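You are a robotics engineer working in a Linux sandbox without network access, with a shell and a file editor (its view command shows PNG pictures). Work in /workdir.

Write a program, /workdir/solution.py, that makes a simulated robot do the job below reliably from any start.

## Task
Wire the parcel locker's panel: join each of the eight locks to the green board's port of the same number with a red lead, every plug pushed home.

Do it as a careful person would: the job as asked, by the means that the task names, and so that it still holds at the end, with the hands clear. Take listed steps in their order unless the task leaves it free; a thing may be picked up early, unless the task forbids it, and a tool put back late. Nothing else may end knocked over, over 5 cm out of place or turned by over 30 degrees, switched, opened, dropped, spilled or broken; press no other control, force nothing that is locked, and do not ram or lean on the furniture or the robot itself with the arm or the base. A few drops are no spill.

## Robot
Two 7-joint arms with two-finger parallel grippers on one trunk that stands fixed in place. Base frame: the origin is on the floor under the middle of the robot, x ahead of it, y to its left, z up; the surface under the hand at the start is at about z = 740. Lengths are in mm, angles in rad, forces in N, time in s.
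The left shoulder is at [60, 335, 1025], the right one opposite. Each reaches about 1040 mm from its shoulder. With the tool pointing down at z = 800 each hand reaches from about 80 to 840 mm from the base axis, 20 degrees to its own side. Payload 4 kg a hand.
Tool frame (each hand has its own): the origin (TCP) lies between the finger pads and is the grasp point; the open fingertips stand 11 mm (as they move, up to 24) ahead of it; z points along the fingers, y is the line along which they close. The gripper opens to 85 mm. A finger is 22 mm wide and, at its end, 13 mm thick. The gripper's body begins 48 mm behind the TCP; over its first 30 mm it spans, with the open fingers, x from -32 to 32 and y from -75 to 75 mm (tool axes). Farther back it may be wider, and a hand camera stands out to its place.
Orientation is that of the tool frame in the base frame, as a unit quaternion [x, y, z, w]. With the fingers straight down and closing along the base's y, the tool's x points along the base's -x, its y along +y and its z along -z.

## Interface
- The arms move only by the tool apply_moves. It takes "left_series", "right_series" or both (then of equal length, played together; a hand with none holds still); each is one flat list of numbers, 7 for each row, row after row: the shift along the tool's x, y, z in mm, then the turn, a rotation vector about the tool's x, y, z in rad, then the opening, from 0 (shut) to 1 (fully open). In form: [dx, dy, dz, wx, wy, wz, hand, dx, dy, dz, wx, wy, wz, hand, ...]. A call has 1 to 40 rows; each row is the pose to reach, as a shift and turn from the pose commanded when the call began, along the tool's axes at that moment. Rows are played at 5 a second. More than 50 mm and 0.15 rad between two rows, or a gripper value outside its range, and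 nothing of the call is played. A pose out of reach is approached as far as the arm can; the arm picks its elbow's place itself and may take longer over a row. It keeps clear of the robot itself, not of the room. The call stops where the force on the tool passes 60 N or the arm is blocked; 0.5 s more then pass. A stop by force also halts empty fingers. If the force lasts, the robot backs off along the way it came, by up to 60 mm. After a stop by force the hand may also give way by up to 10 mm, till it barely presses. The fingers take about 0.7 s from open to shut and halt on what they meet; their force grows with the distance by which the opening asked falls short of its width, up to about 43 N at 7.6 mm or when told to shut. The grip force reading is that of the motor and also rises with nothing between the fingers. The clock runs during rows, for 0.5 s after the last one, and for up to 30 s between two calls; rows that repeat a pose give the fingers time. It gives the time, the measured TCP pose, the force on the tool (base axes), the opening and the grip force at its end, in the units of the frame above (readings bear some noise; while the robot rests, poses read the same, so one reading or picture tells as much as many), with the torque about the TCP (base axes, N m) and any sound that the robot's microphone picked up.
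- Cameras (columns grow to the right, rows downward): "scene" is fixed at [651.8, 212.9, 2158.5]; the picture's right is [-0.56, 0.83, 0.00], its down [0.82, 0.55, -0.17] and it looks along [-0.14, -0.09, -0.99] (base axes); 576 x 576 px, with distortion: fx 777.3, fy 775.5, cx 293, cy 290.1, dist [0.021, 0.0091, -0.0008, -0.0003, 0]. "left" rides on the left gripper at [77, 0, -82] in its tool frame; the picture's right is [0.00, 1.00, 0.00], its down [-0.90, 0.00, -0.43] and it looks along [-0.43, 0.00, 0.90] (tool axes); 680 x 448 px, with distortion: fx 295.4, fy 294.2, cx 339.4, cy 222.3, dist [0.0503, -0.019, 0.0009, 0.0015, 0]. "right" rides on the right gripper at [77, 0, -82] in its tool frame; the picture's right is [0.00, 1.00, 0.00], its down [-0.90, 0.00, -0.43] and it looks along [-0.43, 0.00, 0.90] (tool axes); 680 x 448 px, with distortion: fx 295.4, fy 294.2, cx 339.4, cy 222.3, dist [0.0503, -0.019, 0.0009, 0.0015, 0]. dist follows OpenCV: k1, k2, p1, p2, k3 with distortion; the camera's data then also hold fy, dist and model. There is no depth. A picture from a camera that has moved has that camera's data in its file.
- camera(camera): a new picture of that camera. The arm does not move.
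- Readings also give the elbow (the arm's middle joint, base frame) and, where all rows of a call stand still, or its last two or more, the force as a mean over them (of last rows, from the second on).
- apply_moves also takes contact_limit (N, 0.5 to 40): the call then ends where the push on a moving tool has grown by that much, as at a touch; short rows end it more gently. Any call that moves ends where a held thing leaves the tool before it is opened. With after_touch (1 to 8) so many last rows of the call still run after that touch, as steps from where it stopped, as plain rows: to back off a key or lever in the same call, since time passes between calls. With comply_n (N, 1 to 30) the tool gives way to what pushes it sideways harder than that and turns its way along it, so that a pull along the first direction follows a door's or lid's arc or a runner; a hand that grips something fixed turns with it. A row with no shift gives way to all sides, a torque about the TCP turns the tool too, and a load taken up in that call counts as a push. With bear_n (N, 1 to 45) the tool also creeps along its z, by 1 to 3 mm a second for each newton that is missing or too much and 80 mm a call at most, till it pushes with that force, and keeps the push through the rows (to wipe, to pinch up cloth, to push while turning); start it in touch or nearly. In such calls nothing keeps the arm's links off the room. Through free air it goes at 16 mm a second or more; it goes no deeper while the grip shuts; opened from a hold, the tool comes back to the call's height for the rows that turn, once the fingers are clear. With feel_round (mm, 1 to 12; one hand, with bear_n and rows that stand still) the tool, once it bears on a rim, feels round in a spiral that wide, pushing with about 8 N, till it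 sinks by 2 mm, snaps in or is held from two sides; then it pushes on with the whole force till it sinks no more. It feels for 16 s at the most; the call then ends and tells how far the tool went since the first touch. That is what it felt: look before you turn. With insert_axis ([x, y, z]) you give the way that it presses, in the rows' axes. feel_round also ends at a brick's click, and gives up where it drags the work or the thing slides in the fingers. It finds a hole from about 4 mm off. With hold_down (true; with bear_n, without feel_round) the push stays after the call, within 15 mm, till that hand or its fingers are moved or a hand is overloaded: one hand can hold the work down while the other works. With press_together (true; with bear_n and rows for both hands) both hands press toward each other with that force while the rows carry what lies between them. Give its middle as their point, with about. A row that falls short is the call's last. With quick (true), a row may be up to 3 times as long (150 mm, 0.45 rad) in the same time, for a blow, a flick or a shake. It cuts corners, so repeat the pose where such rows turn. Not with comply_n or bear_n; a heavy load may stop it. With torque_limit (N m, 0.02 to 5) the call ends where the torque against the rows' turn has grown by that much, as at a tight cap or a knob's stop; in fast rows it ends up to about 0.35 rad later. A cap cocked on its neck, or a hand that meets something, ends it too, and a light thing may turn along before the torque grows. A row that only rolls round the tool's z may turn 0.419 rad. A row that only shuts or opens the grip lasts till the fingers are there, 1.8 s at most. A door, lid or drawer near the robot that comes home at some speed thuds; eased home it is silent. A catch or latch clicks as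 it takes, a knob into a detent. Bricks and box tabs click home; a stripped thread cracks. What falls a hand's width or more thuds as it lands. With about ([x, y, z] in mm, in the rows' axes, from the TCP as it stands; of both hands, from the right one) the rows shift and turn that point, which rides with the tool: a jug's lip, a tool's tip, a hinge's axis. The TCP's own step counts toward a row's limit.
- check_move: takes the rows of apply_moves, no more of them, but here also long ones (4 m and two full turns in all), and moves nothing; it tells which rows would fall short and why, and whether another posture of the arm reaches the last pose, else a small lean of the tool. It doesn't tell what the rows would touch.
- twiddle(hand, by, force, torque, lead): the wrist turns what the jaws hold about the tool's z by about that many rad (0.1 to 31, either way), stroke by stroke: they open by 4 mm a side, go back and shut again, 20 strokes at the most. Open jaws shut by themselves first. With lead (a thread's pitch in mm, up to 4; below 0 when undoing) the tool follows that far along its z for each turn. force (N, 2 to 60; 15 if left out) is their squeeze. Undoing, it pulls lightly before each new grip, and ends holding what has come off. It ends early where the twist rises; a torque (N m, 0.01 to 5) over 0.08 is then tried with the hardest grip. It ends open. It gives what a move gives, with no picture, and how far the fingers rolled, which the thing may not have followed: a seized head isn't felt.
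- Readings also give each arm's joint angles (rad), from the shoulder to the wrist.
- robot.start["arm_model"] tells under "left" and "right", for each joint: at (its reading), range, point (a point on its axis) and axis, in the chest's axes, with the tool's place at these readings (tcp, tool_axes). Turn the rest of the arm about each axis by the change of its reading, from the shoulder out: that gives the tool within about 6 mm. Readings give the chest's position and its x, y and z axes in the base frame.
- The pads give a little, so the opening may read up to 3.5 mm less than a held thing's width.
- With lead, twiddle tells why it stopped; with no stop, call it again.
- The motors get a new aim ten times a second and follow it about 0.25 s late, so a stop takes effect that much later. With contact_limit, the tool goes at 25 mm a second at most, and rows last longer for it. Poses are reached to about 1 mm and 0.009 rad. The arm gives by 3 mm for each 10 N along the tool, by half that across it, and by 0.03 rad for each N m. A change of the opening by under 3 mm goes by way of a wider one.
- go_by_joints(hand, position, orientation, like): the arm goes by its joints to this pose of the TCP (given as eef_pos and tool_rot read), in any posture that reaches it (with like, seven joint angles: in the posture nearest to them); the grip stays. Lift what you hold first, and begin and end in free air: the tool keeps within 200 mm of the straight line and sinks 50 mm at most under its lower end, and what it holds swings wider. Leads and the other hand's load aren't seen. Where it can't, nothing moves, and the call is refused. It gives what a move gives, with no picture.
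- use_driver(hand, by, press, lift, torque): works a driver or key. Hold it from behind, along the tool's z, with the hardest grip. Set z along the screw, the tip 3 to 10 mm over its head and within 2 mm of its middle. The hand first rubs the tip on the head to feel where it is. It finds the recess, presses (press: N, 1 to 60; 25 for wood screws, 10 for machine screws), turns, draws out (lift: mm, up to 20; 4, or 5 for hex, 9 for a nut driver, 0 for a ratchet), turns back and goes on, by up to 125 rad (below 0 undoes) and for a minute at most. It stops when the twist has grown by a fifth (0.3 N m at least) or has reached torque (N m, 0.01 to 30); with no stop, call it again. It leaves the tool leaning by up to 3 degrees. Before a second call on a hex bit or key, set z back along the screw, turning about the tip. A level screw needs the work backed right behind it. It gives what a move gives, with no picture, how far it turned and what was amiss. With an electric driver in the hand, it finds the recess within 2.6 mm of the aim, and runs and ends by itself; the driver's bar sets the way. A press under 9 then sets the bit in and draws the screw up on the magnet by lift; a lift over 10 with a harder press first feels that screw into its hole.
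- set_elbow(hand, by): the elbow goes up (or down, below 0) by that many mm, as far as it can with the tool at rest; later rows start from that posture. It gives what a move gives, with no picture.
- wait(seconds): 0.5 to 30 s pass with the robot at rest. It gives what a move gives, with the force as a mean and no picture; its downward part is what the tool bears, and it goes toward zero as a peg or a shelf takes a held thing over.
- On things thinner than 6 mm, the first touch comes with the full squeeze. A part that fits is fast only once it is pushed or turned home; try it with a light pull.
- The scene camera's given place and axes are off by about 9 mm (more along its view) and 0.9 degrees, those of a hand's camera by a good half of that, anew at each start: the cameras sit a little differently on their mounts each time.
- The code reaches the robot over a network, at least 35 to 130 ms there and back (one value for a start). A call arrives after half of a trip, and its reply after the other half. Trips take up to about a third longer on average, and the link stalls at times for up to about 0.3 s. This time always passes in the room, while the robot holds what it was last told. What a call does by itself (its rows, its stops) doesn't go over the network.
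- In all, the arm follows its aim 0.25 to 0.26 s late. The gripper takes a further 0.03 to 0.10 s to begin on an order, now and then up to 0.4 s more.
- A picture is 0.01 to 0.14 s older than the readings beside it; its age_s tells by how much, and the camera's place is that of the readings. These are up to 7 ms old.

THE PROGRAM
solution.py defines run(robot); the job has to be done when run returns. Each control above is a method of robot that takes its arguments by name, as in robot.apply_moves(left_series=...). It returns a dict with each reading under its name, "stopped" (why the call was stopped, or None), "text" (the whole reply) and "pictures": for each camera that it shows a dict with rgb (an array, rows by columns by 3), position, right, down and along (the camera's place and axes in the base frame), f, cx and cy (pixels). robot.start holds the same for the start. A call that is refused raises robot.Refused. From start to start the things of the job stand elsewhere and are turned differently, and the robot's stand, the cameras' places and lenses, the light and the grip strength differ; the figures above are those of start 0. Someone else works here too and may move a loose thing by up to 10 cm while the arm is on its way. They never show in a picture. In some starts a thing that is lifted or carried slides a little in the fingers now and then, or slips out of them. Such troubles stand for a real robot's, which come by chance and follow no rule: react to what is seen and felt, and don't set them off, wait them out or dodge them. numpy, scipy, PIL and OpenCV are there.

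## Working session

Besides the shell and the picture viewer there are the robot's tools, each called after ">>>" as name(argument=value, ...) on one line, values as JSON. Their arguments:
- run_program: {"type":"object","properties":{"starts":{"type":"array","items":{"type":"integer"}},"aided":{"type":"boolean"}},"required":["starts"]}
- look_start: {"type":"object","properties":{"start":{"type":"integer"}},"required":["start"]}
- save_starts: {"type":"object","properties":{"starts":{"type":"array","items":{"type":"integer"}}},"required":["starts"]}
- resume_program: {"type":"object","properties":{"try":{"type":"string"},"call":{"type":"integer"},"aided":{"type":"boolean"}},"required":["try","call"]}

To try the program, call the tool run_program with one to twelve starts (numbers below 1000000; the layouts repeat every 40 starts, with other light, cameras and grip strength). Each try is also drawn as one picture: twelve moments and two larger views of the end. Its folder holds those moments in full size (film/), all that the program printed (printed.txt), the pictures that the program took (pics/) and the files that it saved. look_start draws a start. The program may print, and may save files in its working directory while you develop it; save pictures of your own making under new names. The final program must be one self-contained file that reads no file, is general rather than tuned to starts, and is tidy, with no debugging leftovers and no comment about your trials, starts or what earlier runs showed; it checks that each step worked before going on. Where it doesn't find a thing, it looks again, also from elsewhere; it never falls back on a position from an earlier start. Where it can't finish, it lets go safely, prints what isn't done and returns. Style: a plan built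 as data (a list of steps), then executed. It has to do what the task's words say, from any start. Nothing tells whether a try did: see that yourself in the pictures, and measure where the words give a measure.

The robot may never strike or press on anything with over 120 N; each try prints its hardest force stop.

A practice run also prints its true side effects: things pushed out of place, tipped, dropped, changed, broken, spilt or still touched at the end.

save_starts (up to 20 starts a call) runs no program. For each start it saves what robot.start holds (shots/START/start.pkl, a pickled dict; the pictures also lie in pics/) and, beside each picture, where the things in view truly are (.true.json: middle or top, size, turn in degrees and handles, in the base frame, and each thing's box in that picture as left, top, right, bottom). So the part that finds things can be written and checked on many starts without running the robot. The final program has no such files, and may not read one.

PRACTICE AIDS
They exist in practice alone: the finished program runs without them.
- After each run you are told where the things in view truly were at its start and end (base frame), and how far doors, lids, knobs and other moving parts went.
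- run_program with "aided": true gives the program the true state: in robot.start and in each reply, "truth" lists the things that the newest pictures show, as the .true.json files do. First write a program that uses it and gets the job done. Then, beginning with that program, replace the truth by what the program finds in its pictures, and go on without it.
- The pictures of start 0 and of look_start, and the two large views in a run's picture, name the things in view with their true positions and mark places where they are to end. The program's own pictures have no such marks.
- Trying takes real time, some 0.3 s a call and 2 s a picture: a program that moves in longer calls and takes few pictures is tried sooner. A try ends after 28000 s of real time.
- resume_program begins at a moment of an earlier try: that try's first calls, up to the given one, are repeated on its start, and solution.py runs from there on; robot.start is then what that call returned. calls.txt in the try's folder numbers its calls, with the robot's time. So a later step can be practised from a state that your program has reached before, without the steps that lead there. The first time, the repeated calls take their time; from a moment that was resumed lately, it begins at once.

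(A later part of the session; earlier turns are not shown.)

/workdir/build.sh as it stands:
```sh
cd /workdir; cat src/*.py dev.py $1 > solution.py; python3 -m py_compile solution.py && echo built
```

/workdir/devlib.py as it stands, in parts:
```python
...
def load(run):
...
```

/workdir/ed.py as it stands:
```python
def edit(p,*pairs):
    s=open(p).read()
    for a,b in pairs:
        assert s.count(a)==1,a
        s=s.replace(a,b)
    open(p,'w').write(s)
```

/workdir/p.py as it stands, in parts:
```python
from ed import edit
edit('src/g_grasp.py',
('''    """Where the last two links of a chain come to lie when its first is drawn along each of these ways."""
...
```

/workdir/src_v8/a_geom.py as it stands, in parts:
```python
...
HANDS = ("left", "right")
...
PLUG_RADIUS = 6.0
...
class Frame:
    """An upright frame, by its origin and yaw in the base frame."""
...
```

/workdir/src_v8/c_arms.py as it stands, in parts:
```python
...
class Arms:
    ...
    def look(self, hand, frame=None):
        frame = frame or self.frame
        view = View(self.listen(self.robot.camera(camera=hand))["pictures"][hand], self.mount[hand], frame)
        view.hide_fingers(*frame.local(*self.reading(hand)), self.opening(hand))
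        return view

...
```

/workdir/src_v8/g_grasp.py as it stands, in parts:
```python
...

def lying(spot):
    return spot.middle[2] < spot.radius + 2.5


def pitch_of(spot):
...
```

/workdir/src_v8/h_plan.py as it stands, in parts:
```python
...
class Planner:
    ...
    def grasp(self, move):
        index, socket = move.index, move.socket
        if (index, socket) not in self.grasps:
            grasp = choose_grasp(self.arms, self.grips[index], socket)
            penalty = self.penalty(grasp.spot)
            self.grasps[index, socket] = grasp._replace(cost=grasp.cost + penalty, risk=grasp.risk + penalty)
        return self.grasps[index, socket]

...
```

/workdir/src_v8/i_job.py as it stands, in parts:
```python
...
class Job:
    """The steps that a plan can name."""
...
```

```bash
cd /workdir; python3 - <<'E'
import pickle,numpy as np
v,m=pickle.load(open('runs/026_start38/cal.pkl','rb'))
open('x_38.py','w').write(f'''

_run2=run
def _fb(self):
    self.arms.frame=Frame(*{v.tolist()}); self.arms.mount={{h:np.array(x) for h,x in {({h:x.tolist() for h,x in m.items()})}.items()}}
Job.find_bench=_fb
MOST_ROUNDS=3
_lower=Job.lower
def _lo(self,*a):
    self.arms.look(self.grasp.hand); r=_lower(self,*a); self.arms.look(self.grasp.hand); return r
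Job.lower=_lo
_rec=Job.recover
def _re(self):
    self.arms.look(self.grasp.hand); _rec(self)
Job.recover=_re
def run(robot):
    s=dict(robot.wait(seconds=0.5)); s['pictures']={{h:robot.camera(camera=h)['pictures'][h] for h in HANDS}}; robot.start=s
    _run2(robot)
''')
E
sh build.sh x_38.py
```

```text
built
```

>>> resume_program(try="026_start38", call=499)

```text
start 38: the program ran to its end; ended at 850 s after 119 calls; force stops 4, the hardest at 86 N; side effects: none; picture: runs/028_start38/film.png
truly, at the start (base frame, mm): lock lead middle [394.0, 389.0, 743.0]; barrel plug middle [511.0, 396.0, 746.0], turned -99.0 degrees; barrel plug middle [504.0, 349.0, 746.0], turned -98.0 degrees; lock lead middle [521.0, 279.0, 743.0]; barrel plug middle [632.0, 317.0, 746.0], turned -83.0 degrees; barrel plug middle [638.0, 270.0, 746.0], turned -83.0 degrees; lock lead middle [432.0, 155.0, 743.0]; barrel plug middle [544.0, 193.0, 746.0], turned -83.0 degrees; barrel plug middle [549.0, 146.0, 746.0], turned -83.0 degrees; lock lead middle [422.0, 87.0, 744.0]; barrel plug middle [539.0, 106.0, 746.0], turned -90.0 degrees; barrel plug middle [536.0, 63.0, 746.0], turned -95.0 degrees; lock lead middle [508.0, 60.0, 743.0]; barrel plug middle [627.0, 61.0, 746.0], turned -102.0 degrees; barrel plug middle [614.0, 15.0, 746.0], turned -98.0 degrees; lock lead middle [460.0, -141.0, 743.0]
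truly, at the end (base frame, mm): lock lead middle [395.0, 390.0, 743.0]; barrel plug middle [512.0, 395.0, 746.0], turned -96.0 degrees; barrel plug middle [506.0, 358.0, 747.0], turned -96.0 degrees; lock lead middle [565.0, 222.0, 759.0]; barrel plug middle [667.0, 329.0, 776.0], turned -90.0 degrees; barrel plug middle [667.0, 115.0, 776.0], turned -90.0 degrees; lock lead middle [526.0, 81.0, 751.0]; barrel plug middle [556.0, 204.0, 747.0], turned -35.0 degrees; barrel plug middle [667.0, 81.0, 776.0], turned -90.0 degrees; lock lead middle [443.0, 36.0, 743.0]; barrel plug middle [546.0, 102.0, 747.0], turned -73.0 degrees; barrel plug middle [562.0, -22.0, 747.0], turned -108.0 degrees; lock lead middle [559.0, -64.0, 755.0]; barrel plug middle [667.0, 13.0, 776.0], turned -91.0 degrees; barrel plug middle [667.0, -145.0, 775.0], turned -90.0 degrees; lock lead middle [558.0, -153.0, 750.0]
Not done: locks [1, 3, 4, 6, 8].
```

```bash
cd /workdir; cp final_v8.py solution.py; ls runs/028_start38 runs/027* ; cut -c1-330 runs/028_start38/dev.txt | head -90; head -5 runs/028_start38/calls.txt; tail -3 runs/028_start38/calls.txt
```

```text
runs/028_start38:
calls.txt
dev.txt
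film
film.png
log00.pkl
pics
printed.txt
solution.py
   >> ['stops so far: 4, the hardest at 86 N']
   >> ['stops so far: 4, the hardest at 86 N']
   >> ['stops so far: 4, the hardest at 86 N']
   >> ['stops so far: 4, the hardest at 86 N']
SCENE 0 c16 pics 0..7 ends 16 dt 5 FILLDIFF {('lock', 6), ('port', 7), ('lock', 7), ('lock', 5), ('port', 5)} 10(-167,365,6|-6)-11(-174,328,7|-6) 9/50 ; 9(-21,292,7|27)-12(-23,82,7|-33) 13/50 ; 7(-111,-348,6|-63)-15(-28,-117,7|13) 11/22 ; 6(-125,174,7|48)-13(-23,44,7|6) 12/50 ; 5(-118,-52,7|-20)-8(-134,73,7|17) 11/50 ; L6-14(-21
  plan dt 0.6 out {}
TAKE c16 12  [-22.9  82.4   6.9] hd -33 pt -2 cost 2.1 risk 0.0 l yaw -21 tilt 20 sh -5.0 side 0 open 25 
   >> ['stops so far: 4, the hardest at 86 N']
  pic 8 left
  c20 t=722.6 l [-35.7  90.1  50.6] e [-1.1  2.3 -0.3] r [-1  2  0] F [-0.1 -0.4 -0.2] o 3.0 0.1 
   >> ['stops so far: 4, the hardest at 86 N']
  c21 t=724.4 l [-34.6  88.4  42.7] e [-1.   2.6 -0.5] r [ 0  4 -2] F [-0.2 -0.1 -0.3] o 24.8 0.0 
   >> ['stops so far: 4, the hardest at 86 N']
  pic 9 left
  c23 t=726.5 l [-35.2  87.5  26.1] e [0. 0. 0.] r [0 0 0] F [0.6 0.4 1. ] o 24.8 0.0 stopped in row 7 (left hand): the force on the tool changed  q [-0.   1.  -0.6  1.6 -2.1 -0.5 -0.8]
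   >> ['stops so far: 4, the hardest at 86 N']
  pic 10 left
  c25 t=728.0 l [-34.9  87.4  26.5] e [ 0.3 -0.1  0.4] r [0 0 0] F [ 0.9 -0.9  2.2] o 13.3 20.2 
   >> ['stops so far: 4, the hardest at 86 N']
  c26 t=729.4 l [-59.6  88.   83. ] e [0.4 0.4 0.5] r [0 0 0] F [-0.  -0.6 -0.4] o 13.3 19.7 
   >> ['stops so far: 4, the hardest at 86 N']
  pic 11 left
INSERT ('port', 2) [-5.6 -0.  23.8] [-94.1   0.   33.8]
  c28 t=731.3 l [-40.7  85.7  55.9] e [ 0.1  0.7 -0.6] r [ 2 -3  1] F [-0.1 -0.1 -1. ] o 13.0 19.9 
   >> ['stops so far: 4, the hardest at 86 N']
  c29 t=732.1 l [-39.3  85.1  56.9] e [ 0.5  1.  -0.1] r [ 2 -4  1] F [-0.  -1.  -0.2] o 13.0 19.7 
   >> ['stops so far: 4, the hardest at 86 N']
  c30 t=735.2 l [-25.3  84.5  55.7] e [0. 0. 0.] r [0 0 0] F [ 1.1 -0.6 -0.3] o 13.0 19.7 stopped in row 13 (left hand): the force on the tool changed q [ 0.1  0.9 -0.5  1.5 -2.2 -0.7 -1.1]
   >> ['heard: snap', 'stops so far: 4, the hardest at 86 N']
  c31 t=736.0 l [-25.5  84.6  55.5] e [ 0.3  0.1 -0.2] r [-2 -4  1] F [ 2.3  0.1 -2.6] o 13.0 20.2 
   >> ['stops so far: 4, the hardest at 86 N']
  c32 t=737.4 l [-26.4  84.6  56.7] e [-0.6  0.1  1. ] r [-2 -4  1] F [-0.6  0.1  0. ] o 21.7 0.0 
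   >> ['stops so far: 4, the hardest at 86 N']
  c33 t=740.9 l [-28.1  85.  125.9] e [-2.3  0.5  0.9] r [-2 -4  1] F [ 0.5 -0.2 -0.5] o 21.7 0.1 
   >> ['stops so far: 4, the hardest at 86 N']
   >> ['stops so far: 4, the hardest at 86 N']
   >> ['stops so far: 4, the hardest at 86 N']
   >> ['stops so far: 4, the hardest at 86 N']
   >> ['stops so far: 4, the hardest at 86 N']
SCENE 1 c49 pics 12..19 ends 16 dt 4  11(-167,366,6|-6)-12(-174,328,6|-6) 9/50 ; 8(-118,-52,7|-20)-9(-134,73,7|17) 12/50 ; 7(-111,-348,6|-62)-14(-28,-116,7|13) 11/42 ; 6(-125,173,7|51)-15(-22,44,7|6) 11/50 ; L6-13(-22,-74,7|26) 17/9 ; P7-L7 15/9 ; P5-L5 15/50 ; P2-10(-21,290,7|32) 13/50
  plan dt 0.4 out {}
TAKE c49 10  [-21.5 290.3   6.8] hd 32 pt -3 cost 2.1 risk 0.0 l yaw 20 tilt 20 sh -5.0 side 0 open 25 
   >> ['stops so far: 4, the hardest at 86 N']
  pic 20 left
  c53 t=766.4 l [-36.3 285.1  49.8] e [-3.  -0.3 -0.8] r [-3 -6  0] F [-0.1 -0.4 -0.3] o 2.7 0.0 
   >> ['stops so far: 4, the hardest at 86 N']
  c54 t=768.0 l [-32.8 285.4  43.6] e [-2.  -0.2  0.3] r [-4 -5  2] F [ 0.1 -0.   0. ] o 24.9 0.0 
   >> ['stops so far: 4, the hardest at 86 N']
  pic 21 left
  c56 t=770.1 l [-32.5 285.4  26.5] e [0. 0. 0.] r [0 0 0] F [ 0.2 -0.7  0.5] o 24.9 0.0 stopped in row 7 (left hand): the force on the tool changed  q [-0.   0.8 -0.2  1.7 -2.3 -0.4 -1.2]
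   >> ['stops so far: 4, the hardest at 86 N']
  pic 22 left
  c58 t=771.6 l [-32.7 285.9  26.9] e [-0.2  0.5  0.4] r [ 2 -2  3] F [-1.1  1.4  1.8] o 12.8 19.4 
   >> ['stops so far: 4, the hardest at 86 N']
  c59 t=773.1 l [-61.  285.3  82.9] e [-1.  -0.2 -0. ] r [-1 -5  0] F [-0.6  0.4 -0.5] o 12.8 19.7 
   >> ['stops so far: 4, the hardest at 86 N']
  pic 23 left
INSERT ('lock', 2) [-4.4  0.  23.9] [-93.8  -0.   34.8]
  c61 t=775.2 l [-40.2 299.2  55.1] e [-0.3  0.2 -1.8] r [ 0 -5  1] F [1.  0.6 0.2] o 12.8 19.5 
   >> ['stops so far: 4, the hardest at 86 N']
  c62 t=776.0 l [-39.  298.6  57.7] e [-0.1 -0.1 -0.8] r [ 0 -5  1] F [ 0.1  0.6 -0.2] o 12.8 20.3 
   >> ['stops so far: 4, the hardest at 86 N']
  c63 t=779.4 l [-24.4 298.7  55.8] e [0. 0. 0.] r [0 0 0] F [ 0.8  0.3 -2.9] o 12.8 19.1 stopped in row 14 (left hand): the force on the tool changed q [-0.3  0.8 -0.5  1.7 -2.3 -0.5 -0.7]
   >> ['heard: snap', 'stops so far: 4, the hardest at 86 N']
  c64 t=780.2 l [-24.8 298.8  56.7] e [0.1 0.1 0.9] r [ -2 -13   1] F [-0.8  0.4 -5.3] o 12.8 20.1 
   >> ['stops so far: 4, the hardest at 86 N']
  c65 t=782.4 l [-24.8 298.8  56.9] e [0.1 0.1 1.1] r [ -2 -15   1] F [-0.5  0.3  0.1] o 22.0 0.0 
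   >> ['stops so far: 4, the hardest at 86 N']
  c66 t=785.8 l [-25.8 299.5 127.5] e [-0.9  0.8  2.5] r [ -1 -15   3] F [0.1 0.3 0.6] o 22.0 0.1 
   >> ['stops so far: 4, the hardest at 86 N']
   >> ['stops so far: 4, the hardest at 86 N']
   >> ['stops so far: 4, the hardest at 86 N']
   >> ['stops so far: 4, the hardest at 86 N']
   >> ['stops so far: 4, the hardest at 86 N']
SCENE 2 c82 pics 24..31 ends 16 dt 4  11(-167,366,6|-6)-12(-174,328,6|-6) 8/50 ; 9(-111,-348,6|-62)-13(-28,-116,7|13) 14/42 ; 8(-118,-52,7|-20)-10(-134,73,7|17) 9/50 ; 7(-125,174,7|51)-14(-22,44,7|7) 14/50 ; L6-15(-22,-74,7|26) 17/12 ; P7-L7 14/12 ; P5-L5 16/50 ; P2-L2 13/50
  plan dt 0.3 out {}
TAKE c82 14  [-22.3  44.5   6.6] hd 7 pt -3 cost 2.5 risk 0.2 l yaw 19 tilt 20 sh -5.0 side -2 open 25 
   >> ['stops so far: 4, the hardest at 86 N']
  pic 32 left
  c86 t=811.3 l [-32.7  39.   53.6] e [ 1.9 -0.5  3. ] r [ -8 -13  -2] F [0.4 0.3 0. ] o 2.9 0.0 
   >> ['stops so far: 4, the hardest at 86 N']
  c87 t=813.1 l [-35.6  39.9  43.6] e [ 0.7 -0.   3.6] r [ -7 -13   1] F [ 0.2 -1.4  0.3] o 24.8 0.1 
   >> ['stops so far: 4, the hardest at 86 N']
  pic 33 left
  c89 t=815.1 l [-36.2  38.7  26.6] e [0. 0. 0.] r [0 0 0] F [-1.   0.   0.7] o 25.2 0.3 stopped in row 6 (left hand): the force on the tool changed  q [ 0.4  1.  -0.4  1.4 -2.2 -0.7 -1.5]
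   >> ['stops so far: 4, the hardest at 86 N']
  pic 34 left
  c91 t=816.8 l [-36.   38.8  26.9] e [0.2 0.1 0.3] r [ 0 -2  2] F [0.7 0.6 1. ] o 13.0 19.8 
   >> ['stops so far: 4, the hardest at 86 N']
  c92 t=818.3 l [-59.5  40.3  82.8] e [ 0.5  1.5 -0.1] r [ 0 -2  2] F [-0.3  0.9  0.7] o 13.0 19.5 
1 20.1 s go_by_joints
2 33.1 s go_by_joints
3 34.5 s apply_moves
4 35.6 s wait
5 35.7 s camera
616 844.1 s camera
617 844.2 s camera
618 850.3 s apply_movesls: cannot access 'runs/027*': No such file or directory
```

View /workdir/runs/028_start38/film.png

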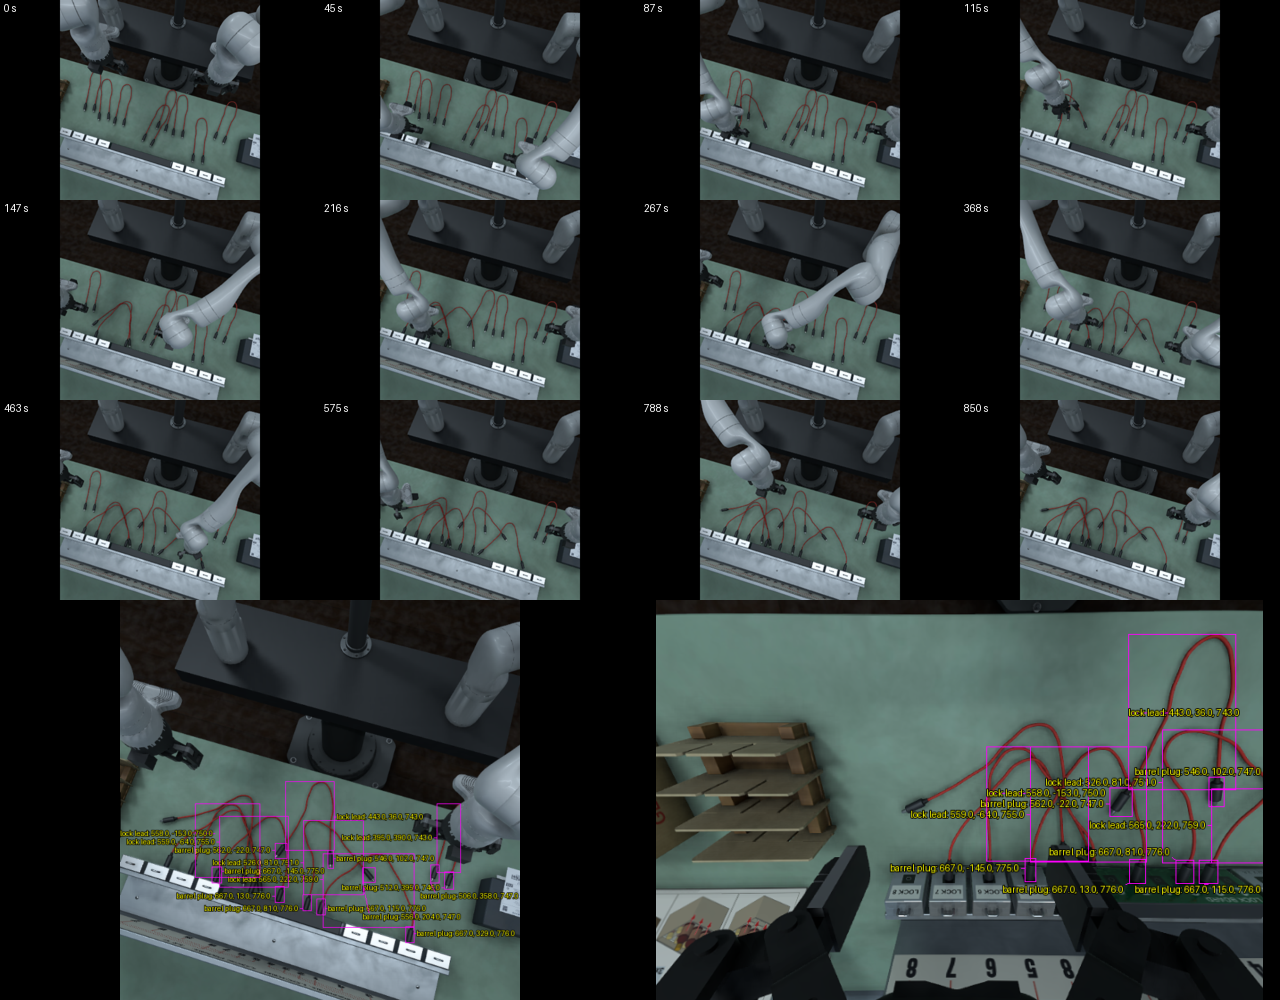

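```bash
cd /workdir; python3 - <<'E'
import glob,re
rows=[]
for f in sorted(glob.glob('runs/02[2-5]_*/dev.txt')+glob.glob('runs/01[345]_*/dev.txt')):
    T=open(f).read()
    for b in T.split('\nTAKE ')[1:]:
        b=b.split('\nSCENE')[0]; h=b.split('\n')[0]
        if 'CABLE' not in h: continue
        risk=float(re.search(r'risk ([\d.]+)',h)[1]); comb=bool(re.search(r'open \d+ \[',h))
        tr=re.search(r'TROUBLE c\d+ (.*)',b)
        o=None
        if tr:
            o=re.findall(r' o ([-\d.]+) ',b[:tr.start()])[-1]
        rows.append((f[5:18],risk,comb,tr[1][:30] if tr else None,o,h[:120]))
import collections
print(len(rows))
for lo,hi in ((0,1),(1,4),(4,8),(8,12),(12,99)):
  for c in (False,True):
    R=[r for r in rows if lo<=r[1]<hi and r[2]==c]; print(lo,hi,'comb',c,len(R),'fail',sum(r[3] is not None for r in R),[r[4] for r in R if r[3]])
E
```

```text
239
0 1 comb False 155 fail 1 ['0.9']
0 1 comb True 12 fail 0 []
1 4 comb False 11 fail 0 []
1 4 comb True 14 fail 2 ['0.0', '0.1']
4 8 comb False 2 fail 0 []
4 8 comb True 7 fail 3 ['0.1', '0.1', '0.0']
8 12 comb False 12 fail 4 ['0.7', '0.1', '0.1', '0.3']
8 12 comb True 3 fail 2 ['0.0', '0.0']
12 99 comb False 12 fail 4 ['0.0', '0.0', '4.7', '0.2']
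12 99 comb True 11 fail 3 ['4.7', '0.6', '0.0']
```

```bash
cd /workdir; cat > t63.py <<'E'
import glob,re,sys
rows=[]
for f in sorted(sum((glob.glob(f'runs/{p}/dev.txt') for p in sys.argv[1:]),[])):
    T=open(f).read()
    for b in T.split('\nTAKE ')[1:]:
        b=b.split('\nSCENE')[0]; h=b.split('\n')[0]
        if 'CABLE' not in h: continue
        z=float(re.search(r'\[([^\]]*)\]',h)[1].split()[2])
        risk=float(re.search(r'risk ([\d.]+)',h)[1]); comb=bool(re.search(r'open \d+ \[',h))
        tr=re.search(r'TROUBLE c\d+ (.*)',b); end=tr.start() if tr else b.index('DRAW')
        L=[l for l in b[:end].split('\n') if l.startswith('  c')]
        sh=next((i for i,l in enumerate(L) if i>=3 and float(re.search(r' o ([-\d.]+)',l)[1])<9),len(L)-1)
        tz=float(re.search(r'\[([^\]]*)\]',L[sh])[1].split()[2])-24.3*0.9945; o=float(re.search(r' o ([-\d.]+)',L[sh])[1])
        rows.append((f[5:18],z,risk,comb,bool(tr),round(tz,1),o,'touch' if 'stopped' in L[sh-1] else ''))
for lo,hi in ((-9,4.5),(4.5,6),(6,8),(8,11),(11,16),(16,99)):
    R=[r for r in rows if lo<=r[1]<hi]; print('z',lo,hi,len(R),'fail',sum(r[4] for r in R))
    for r in R:
        if r[4] or lo>4: print('     ',*r)
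E
python3 t63.py '01[345]_*' '02[2-5]_*'
```

```text
z -9 4.5 98 fail 4
      015_start80/d 2.1 9.3 False True 3.7 0.7 touch
      015_start86/d 4.0 0.0 False True 3.7 0.9 touch
      024_start186/ 3.8 9.0 False True 4.3 6.2 touch
      025_start246/ 1.9 12.4 False True 4.9 6.5 touch
z 4.5 6 45 fail 2
      013_start13/d 4.9 0.0 False False 1.2 3.2 touch
      013_start15/d 5.1 4.0 False False 4.7 0.0 touch
      013_start18/d 4.8 0.0 False False 1.7 2.8 
      013_start18/d 4.6 0.0 False False 2.0 3.2 touch
      013_start23/d 4.5 0.0 False False 1.9 2.7 touch
      014_start25/d 5.0 0.0 False False 1.1 2.8 
      014_start26/d 5.6 0.0 False False 2.1 2.3 touch
      014_start28/d 4.6 0.0 False False 2.8 3.2 
      014_start29/d 5.6 0.0 False False 1.5 2.2 
      014_start45/d 5.5 0.0 False False 1.9 2.8 
      014_start48/d 5.7 0.0 False False 1.7 2.6 touch
      014_start54/d 5.8 0.0 False False 1.6 3.1 
      015_start108/ 5.4 0.0 False False 1.7 3.0 
      015_start94/d 4.6 1.4 True False 2.4 3.0 
      015_start94/d 4.7 0.0 False False 0.7 2.9 
      022_start120/ 5.5 0.0 False False 1.7 2.6 
      022_start126/ 4.7 0.0 False False 1.7 2.8 
      022_start126/ 5.2 0.0 False False 1.9 3.1 
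      022_start126/ 5.9 12.4 False False 5.1 5.3 touch
      022_start127/ 5.9 0.2 False False 1.7 3.2 
      022_start127/ 4.6 6.0 False False 3.2 2.4 
      022_start139/ 4.8 13.1 True True 5.6 5.1 touch
      022_start141/ 5.9 2.7 False False 3.0 4.6 
      022_start141/ 5.4 12.0 False False 1.5 3.4 
      022_start141/ 5.9 12.4 False False 1.4 4.3 
      022_start141/ 5.4 12.0 False False 2.8 4.3 
      022_start148/ 5.2 0.0 False False 1.8 3.2 
      022_start148/ 4.7 0.0 False False 0.8 2.5 
      023_start161/ 4.5 0.0 False False 1.5 3.4 touch
      023_start166/ 5.1 0.0 False False 1.3 3.2 touch
      023_start172/ 5.5 0.0 False False 1.1 2.1 
      023_start178/ 5.5 0.0 False False 1.4 3.0 
      023_start181/ 4.7 0.9 True False 3.3 5.3 
      024_start168/ 5.8 0.1 False False 1.3 2.6 
      024_start173/ 4.8 0.1 False False 2.6 1.8 
      024_start183/ 4.7 0.1 False False 1.1 3.0 touch
      024_start185/ 4.8 0.0 False False 1.6 3.1 
      024_start186/ 5.8 0.0 False False 1.1 3.6 
      024_start186/ 4.9 0.4 False False 1.3 3.1 
      024_start186/ 4.6 0.0 False False 1.1 3.2 
      024_start187/ 5.3 0.0 False False 1.2 2.7 
      025_start246/ 4.7 0.0 False False 2.4 2.9 
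      025_start246/ 5.7 9.0 False False 5.3 5.2 touch
      025_start246/ 4.7 0.0 False False 1.6 3.1 
      025_start259/ 4.5 9.0 False True 3.8 4.5 
z 6 8 36 fail 6
      013_start12/d 6.8 0.0 False False 2.2 3.3 
      013_start16/d 7.4 1.7 False False 1.7 2.7 
      013_start23/d 6.9 0.0 False False 3.1 3.2 
      014_start24/d 6.5 6.2 True False 4.0 0.2 
      014_start26/d 6.9 0.0 False False 2.1 2.9 
      014_start27/d 6.9 0.0 False False 1.4 2.6 
      014_start28/d 6.0 0.0 False False 2.8 4.1 touch
      014_start49/d 6.2 0.0 False False 2.8 3.3 touch
      015_start80/d 6.7 0.0 False False 1.7 2.6 
      015_start84/d 7.1 0.0 False False 2.3 1.9 
      015_start87/d 6.2 0.1 False False 1.7 2.5 
      015_start98/d 6.4 12.0 False True 4.7 0.0 touch
      015_start98/d 7.0 12.0 False False 4.5 3.3 touch
      022_start126/ 6.5 13.4 True False 5.6 6.1 touch
      022_start127/ 7.6 10.0 True True 4.5 0.0 
      022_start127/ 7.5 6.9 True True 5.3 5.9 
      022_start127/ 7.7 19.4 True True 3.9 4.3 
      022_start127/ 7.5 4.3 True True 5.1 5.9 
      022_start136/ 6.1 0.0 False False 1.8 3.1 
      022_start141/ 6.9 0.0 False False 4.7 5.3 
      022_start141/ 6.0 12.0 False True 1.5 4.7 
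      022_start141/ 7.0 12.5 True False 2.9 4.0 
      023_start164/ 6.2 0.0 False False 1.4 2.7 touch
      023_start167/ 6.7 0.3 False False 1.3 2.8 
      023_start181/ 6.2 0.0 False False 1.6 3.0 
      023_start184/ 7.0 0.0 False False 2.8 3.3 
      023_start184/ 6.8 0.7 True False 2.2 3.0 
      024_start173/ 6.5 0.0 False False 1.0 2.8 
      024_start186/ 6.5 0.0 False False 1.2 2.5 
      024_start187/ 6.2 0.0 False False 1.2 2.5 
      025_start246/ 7.5 13.8 True False 4.8 4.8 
      025_start247/ 6.2 0.2 False False 2.2 2.8 
      025_start254/ 6.0 0.2 False False 1.6 3.0 
      025_start259/ 6.6 12.4 False False 4.2 5.6 
      025_start264/ 6.3 0.9 True False 1.9 3.1 touch
      025_start269/ 6.2 0.0 False False 2.0 3.2 
z 8 11 27 fail 5
      013_start18/d 8.8 0.0 False False 5.0 2.8 
      014_start24/d 8.4 5.5 True False 5.3 0.0 
      014_start24/d 8.7 15.3 True False 5.6 3.1 
      014_start26/d 9.7 0.0 False False 4.2 3.2 
      014_start27/d 10.0 9.4 True False 4.4 2.6 
      015_start86/d 10.9 12.0 False True 7.3 0.0 
      015_start98/d 8.8 12.6 True True 4.2 4.7 
      022_start127/ 9.2 10.6 True True 9.2 5.6 touch
      022_start138/ 8.4 0.9 True False 2.7 3.2 
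      022_start139/ 8.8 0.0 False False 2.7 2.9 
      022_start139/ 8.4 0.0 False False 3.5 2.3 
      022_start141/ 8.7 1.0 True False 4.9 2.5 
      022_start144/ 8.6 0.2 False False 3.9 3.5 
      023_start166/ 8.3 0.0 False False 3.5 3.0 
      023_start166/ 8.3 0.0 False False 2.8 2.7 
      023_start166/ 8.7 0.0 False False 4.8 3.3 
      023_start166/ 8.3 9.0 False False 3.5 3.3 
      023_start167/ 8.3 1.6 True False 4.6 2.7 
      023_start189/ 8.8 9.0 False False 7.2 5.4 touch
      023_start189/ 8.2 9.0 False True 5.9 6.1 touch
      025_start246/ 9.7 0.0 False False 5.7 3.0 
      025_start246/ 8.2 0.9 True False 3.1 2.8 
      025_start247/ 10.7 2.8 True True 5.3 0.1 
      025_start247/ 8.2 2.2 True False 2.2 2.9 
      025_start258/ 8.6 4.1 True False 4.0 2.7 
      025_start264/ 8.4 2.8 True False 3.4 3.4 
      025_start269/ 9.9 9.0 False False 8.0 5.2 
z 11 16 17 fail 2
      013_start14/d 11.5 0.4 False False 7.2 3.3 
      013_start19/d 13.5 1.8 False False 8.4 3.0 
      014_start29/d 13.4 0.6 True False 10.5 2.7 
      014_start29/d 14.7 0.0 False False 12.6 2.3 
      015_start80/d 12.9 0.0 False False 8.8 3.0 
      015_start86/d 11.0 16.3 True False 7.3 2.8 
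      015_start87/d 11.6 2.2 True False 7.3 3.0 
      022_start139/ 12.0 9.0 False False 7.8 2.9 
      022_start141/ 15.4 0.5 False False 10.5 3.2 
      022_start141/ 12.1 1.7 True True 8.7 0.0 touch
      023_start167/ 14.0 4.4 True True 9.7 0.0 
      023_start167/ 15.8 0.7 True False 10.2 2.2 
      023_start181/ 13.5 0.0 False False 9.5 2.7 
      023_start188/ 14.3 0.0 False False 8.9 2.5 
      023_start188/ 14.5 0.0 False False 8.3 1.5 
      023_start189/ 11.3 2.5 False False 6.0 2.3 
      025_start246/ 14.9 0.7 True False 9.3 3.2 
z 16 99 16 fail 0
      014_start24/d 20.4 0.0 False False 13.7 2.7 
      015_start104/ 39.0 0.1 False False 33.4 2.8 
      015_start104/ 20.8 0.0 False False 15.3 2.9 
      015_start104/ 25.6 0.0 False False 20.0 3.0 
      015_start104/ 16.1 13.0 True False 11.3 3.3 
      015_start104/ 29.5 0.0 False False 24.3 2.9 
      015_start86/d 29.1 9.0 False False 23.5 2.9 
      015_start94/d 32.7 2.9 False False 26.6 2.5 
      022_start138/ 47.4 0.0 False False 43.2 3.3 
      022_start138/ 47.0 0.0 False False 41.4 2.6 
      022_start138/ 30.1 0.0 False False 26.2 2.4 
      022_start144/ 28.5 1.5 False False 23.0 3.3 
      022_start144/ 42.5 0.1 False False 37.9 3.2 
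      023_start164/ 16.4 0.0 False False 11.2 3.2 
      023_start184/ 25.6 0.0 False False 21.7 2.4 
      025_start254/ 32.4 0.4 False False 28.5 3.3 
```

```bash
cd /workdir; python3 - <<'E'
from ed import edit
edit('src/g_grasp.py',('''def lying(spot):
    return spot.middle[2] < spot.radius + 2.5
''','''def lying(spot):
    """Whether the spot is so low that the fingers go right down to the table for it."""
    return spot.middle[2] < PLUG_RADIUS + 2.5
'''))
E
grep -n "lying(" src/*.py; sh build.sh
```

```text
src/g_grasp.py:33:def lying(spot):
src/g_grasp.py:39:    return 0.0 if lying(spot) or spot.radius < PLUG_RADIUS else float(np.arcsin(spot.axis[2]))
src/g_grasp.py:44:    return 0.0 if lying(spot) else max(0.0, spot.middle[2] - PLUG_RADIUS)
src/i_job.py:121:        short = self.lower(position + sag, 8 * lying(spot)) - position[2]
src/i_job.py:124:            short = self.lower(position + sag, 8 * lying(spot)) - position[2]
src/i_job.py:133:            middle = spot.middle + Z * (PLUG_RADIUS - spot.middle[2]) * lying(spot)
src/i_job.py:134:            along = direction(grasp.yaw, pitch_of(spot) + 0.02 * (not lying(spot) and self.scene.ends[self.index].socket is None))
built
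```

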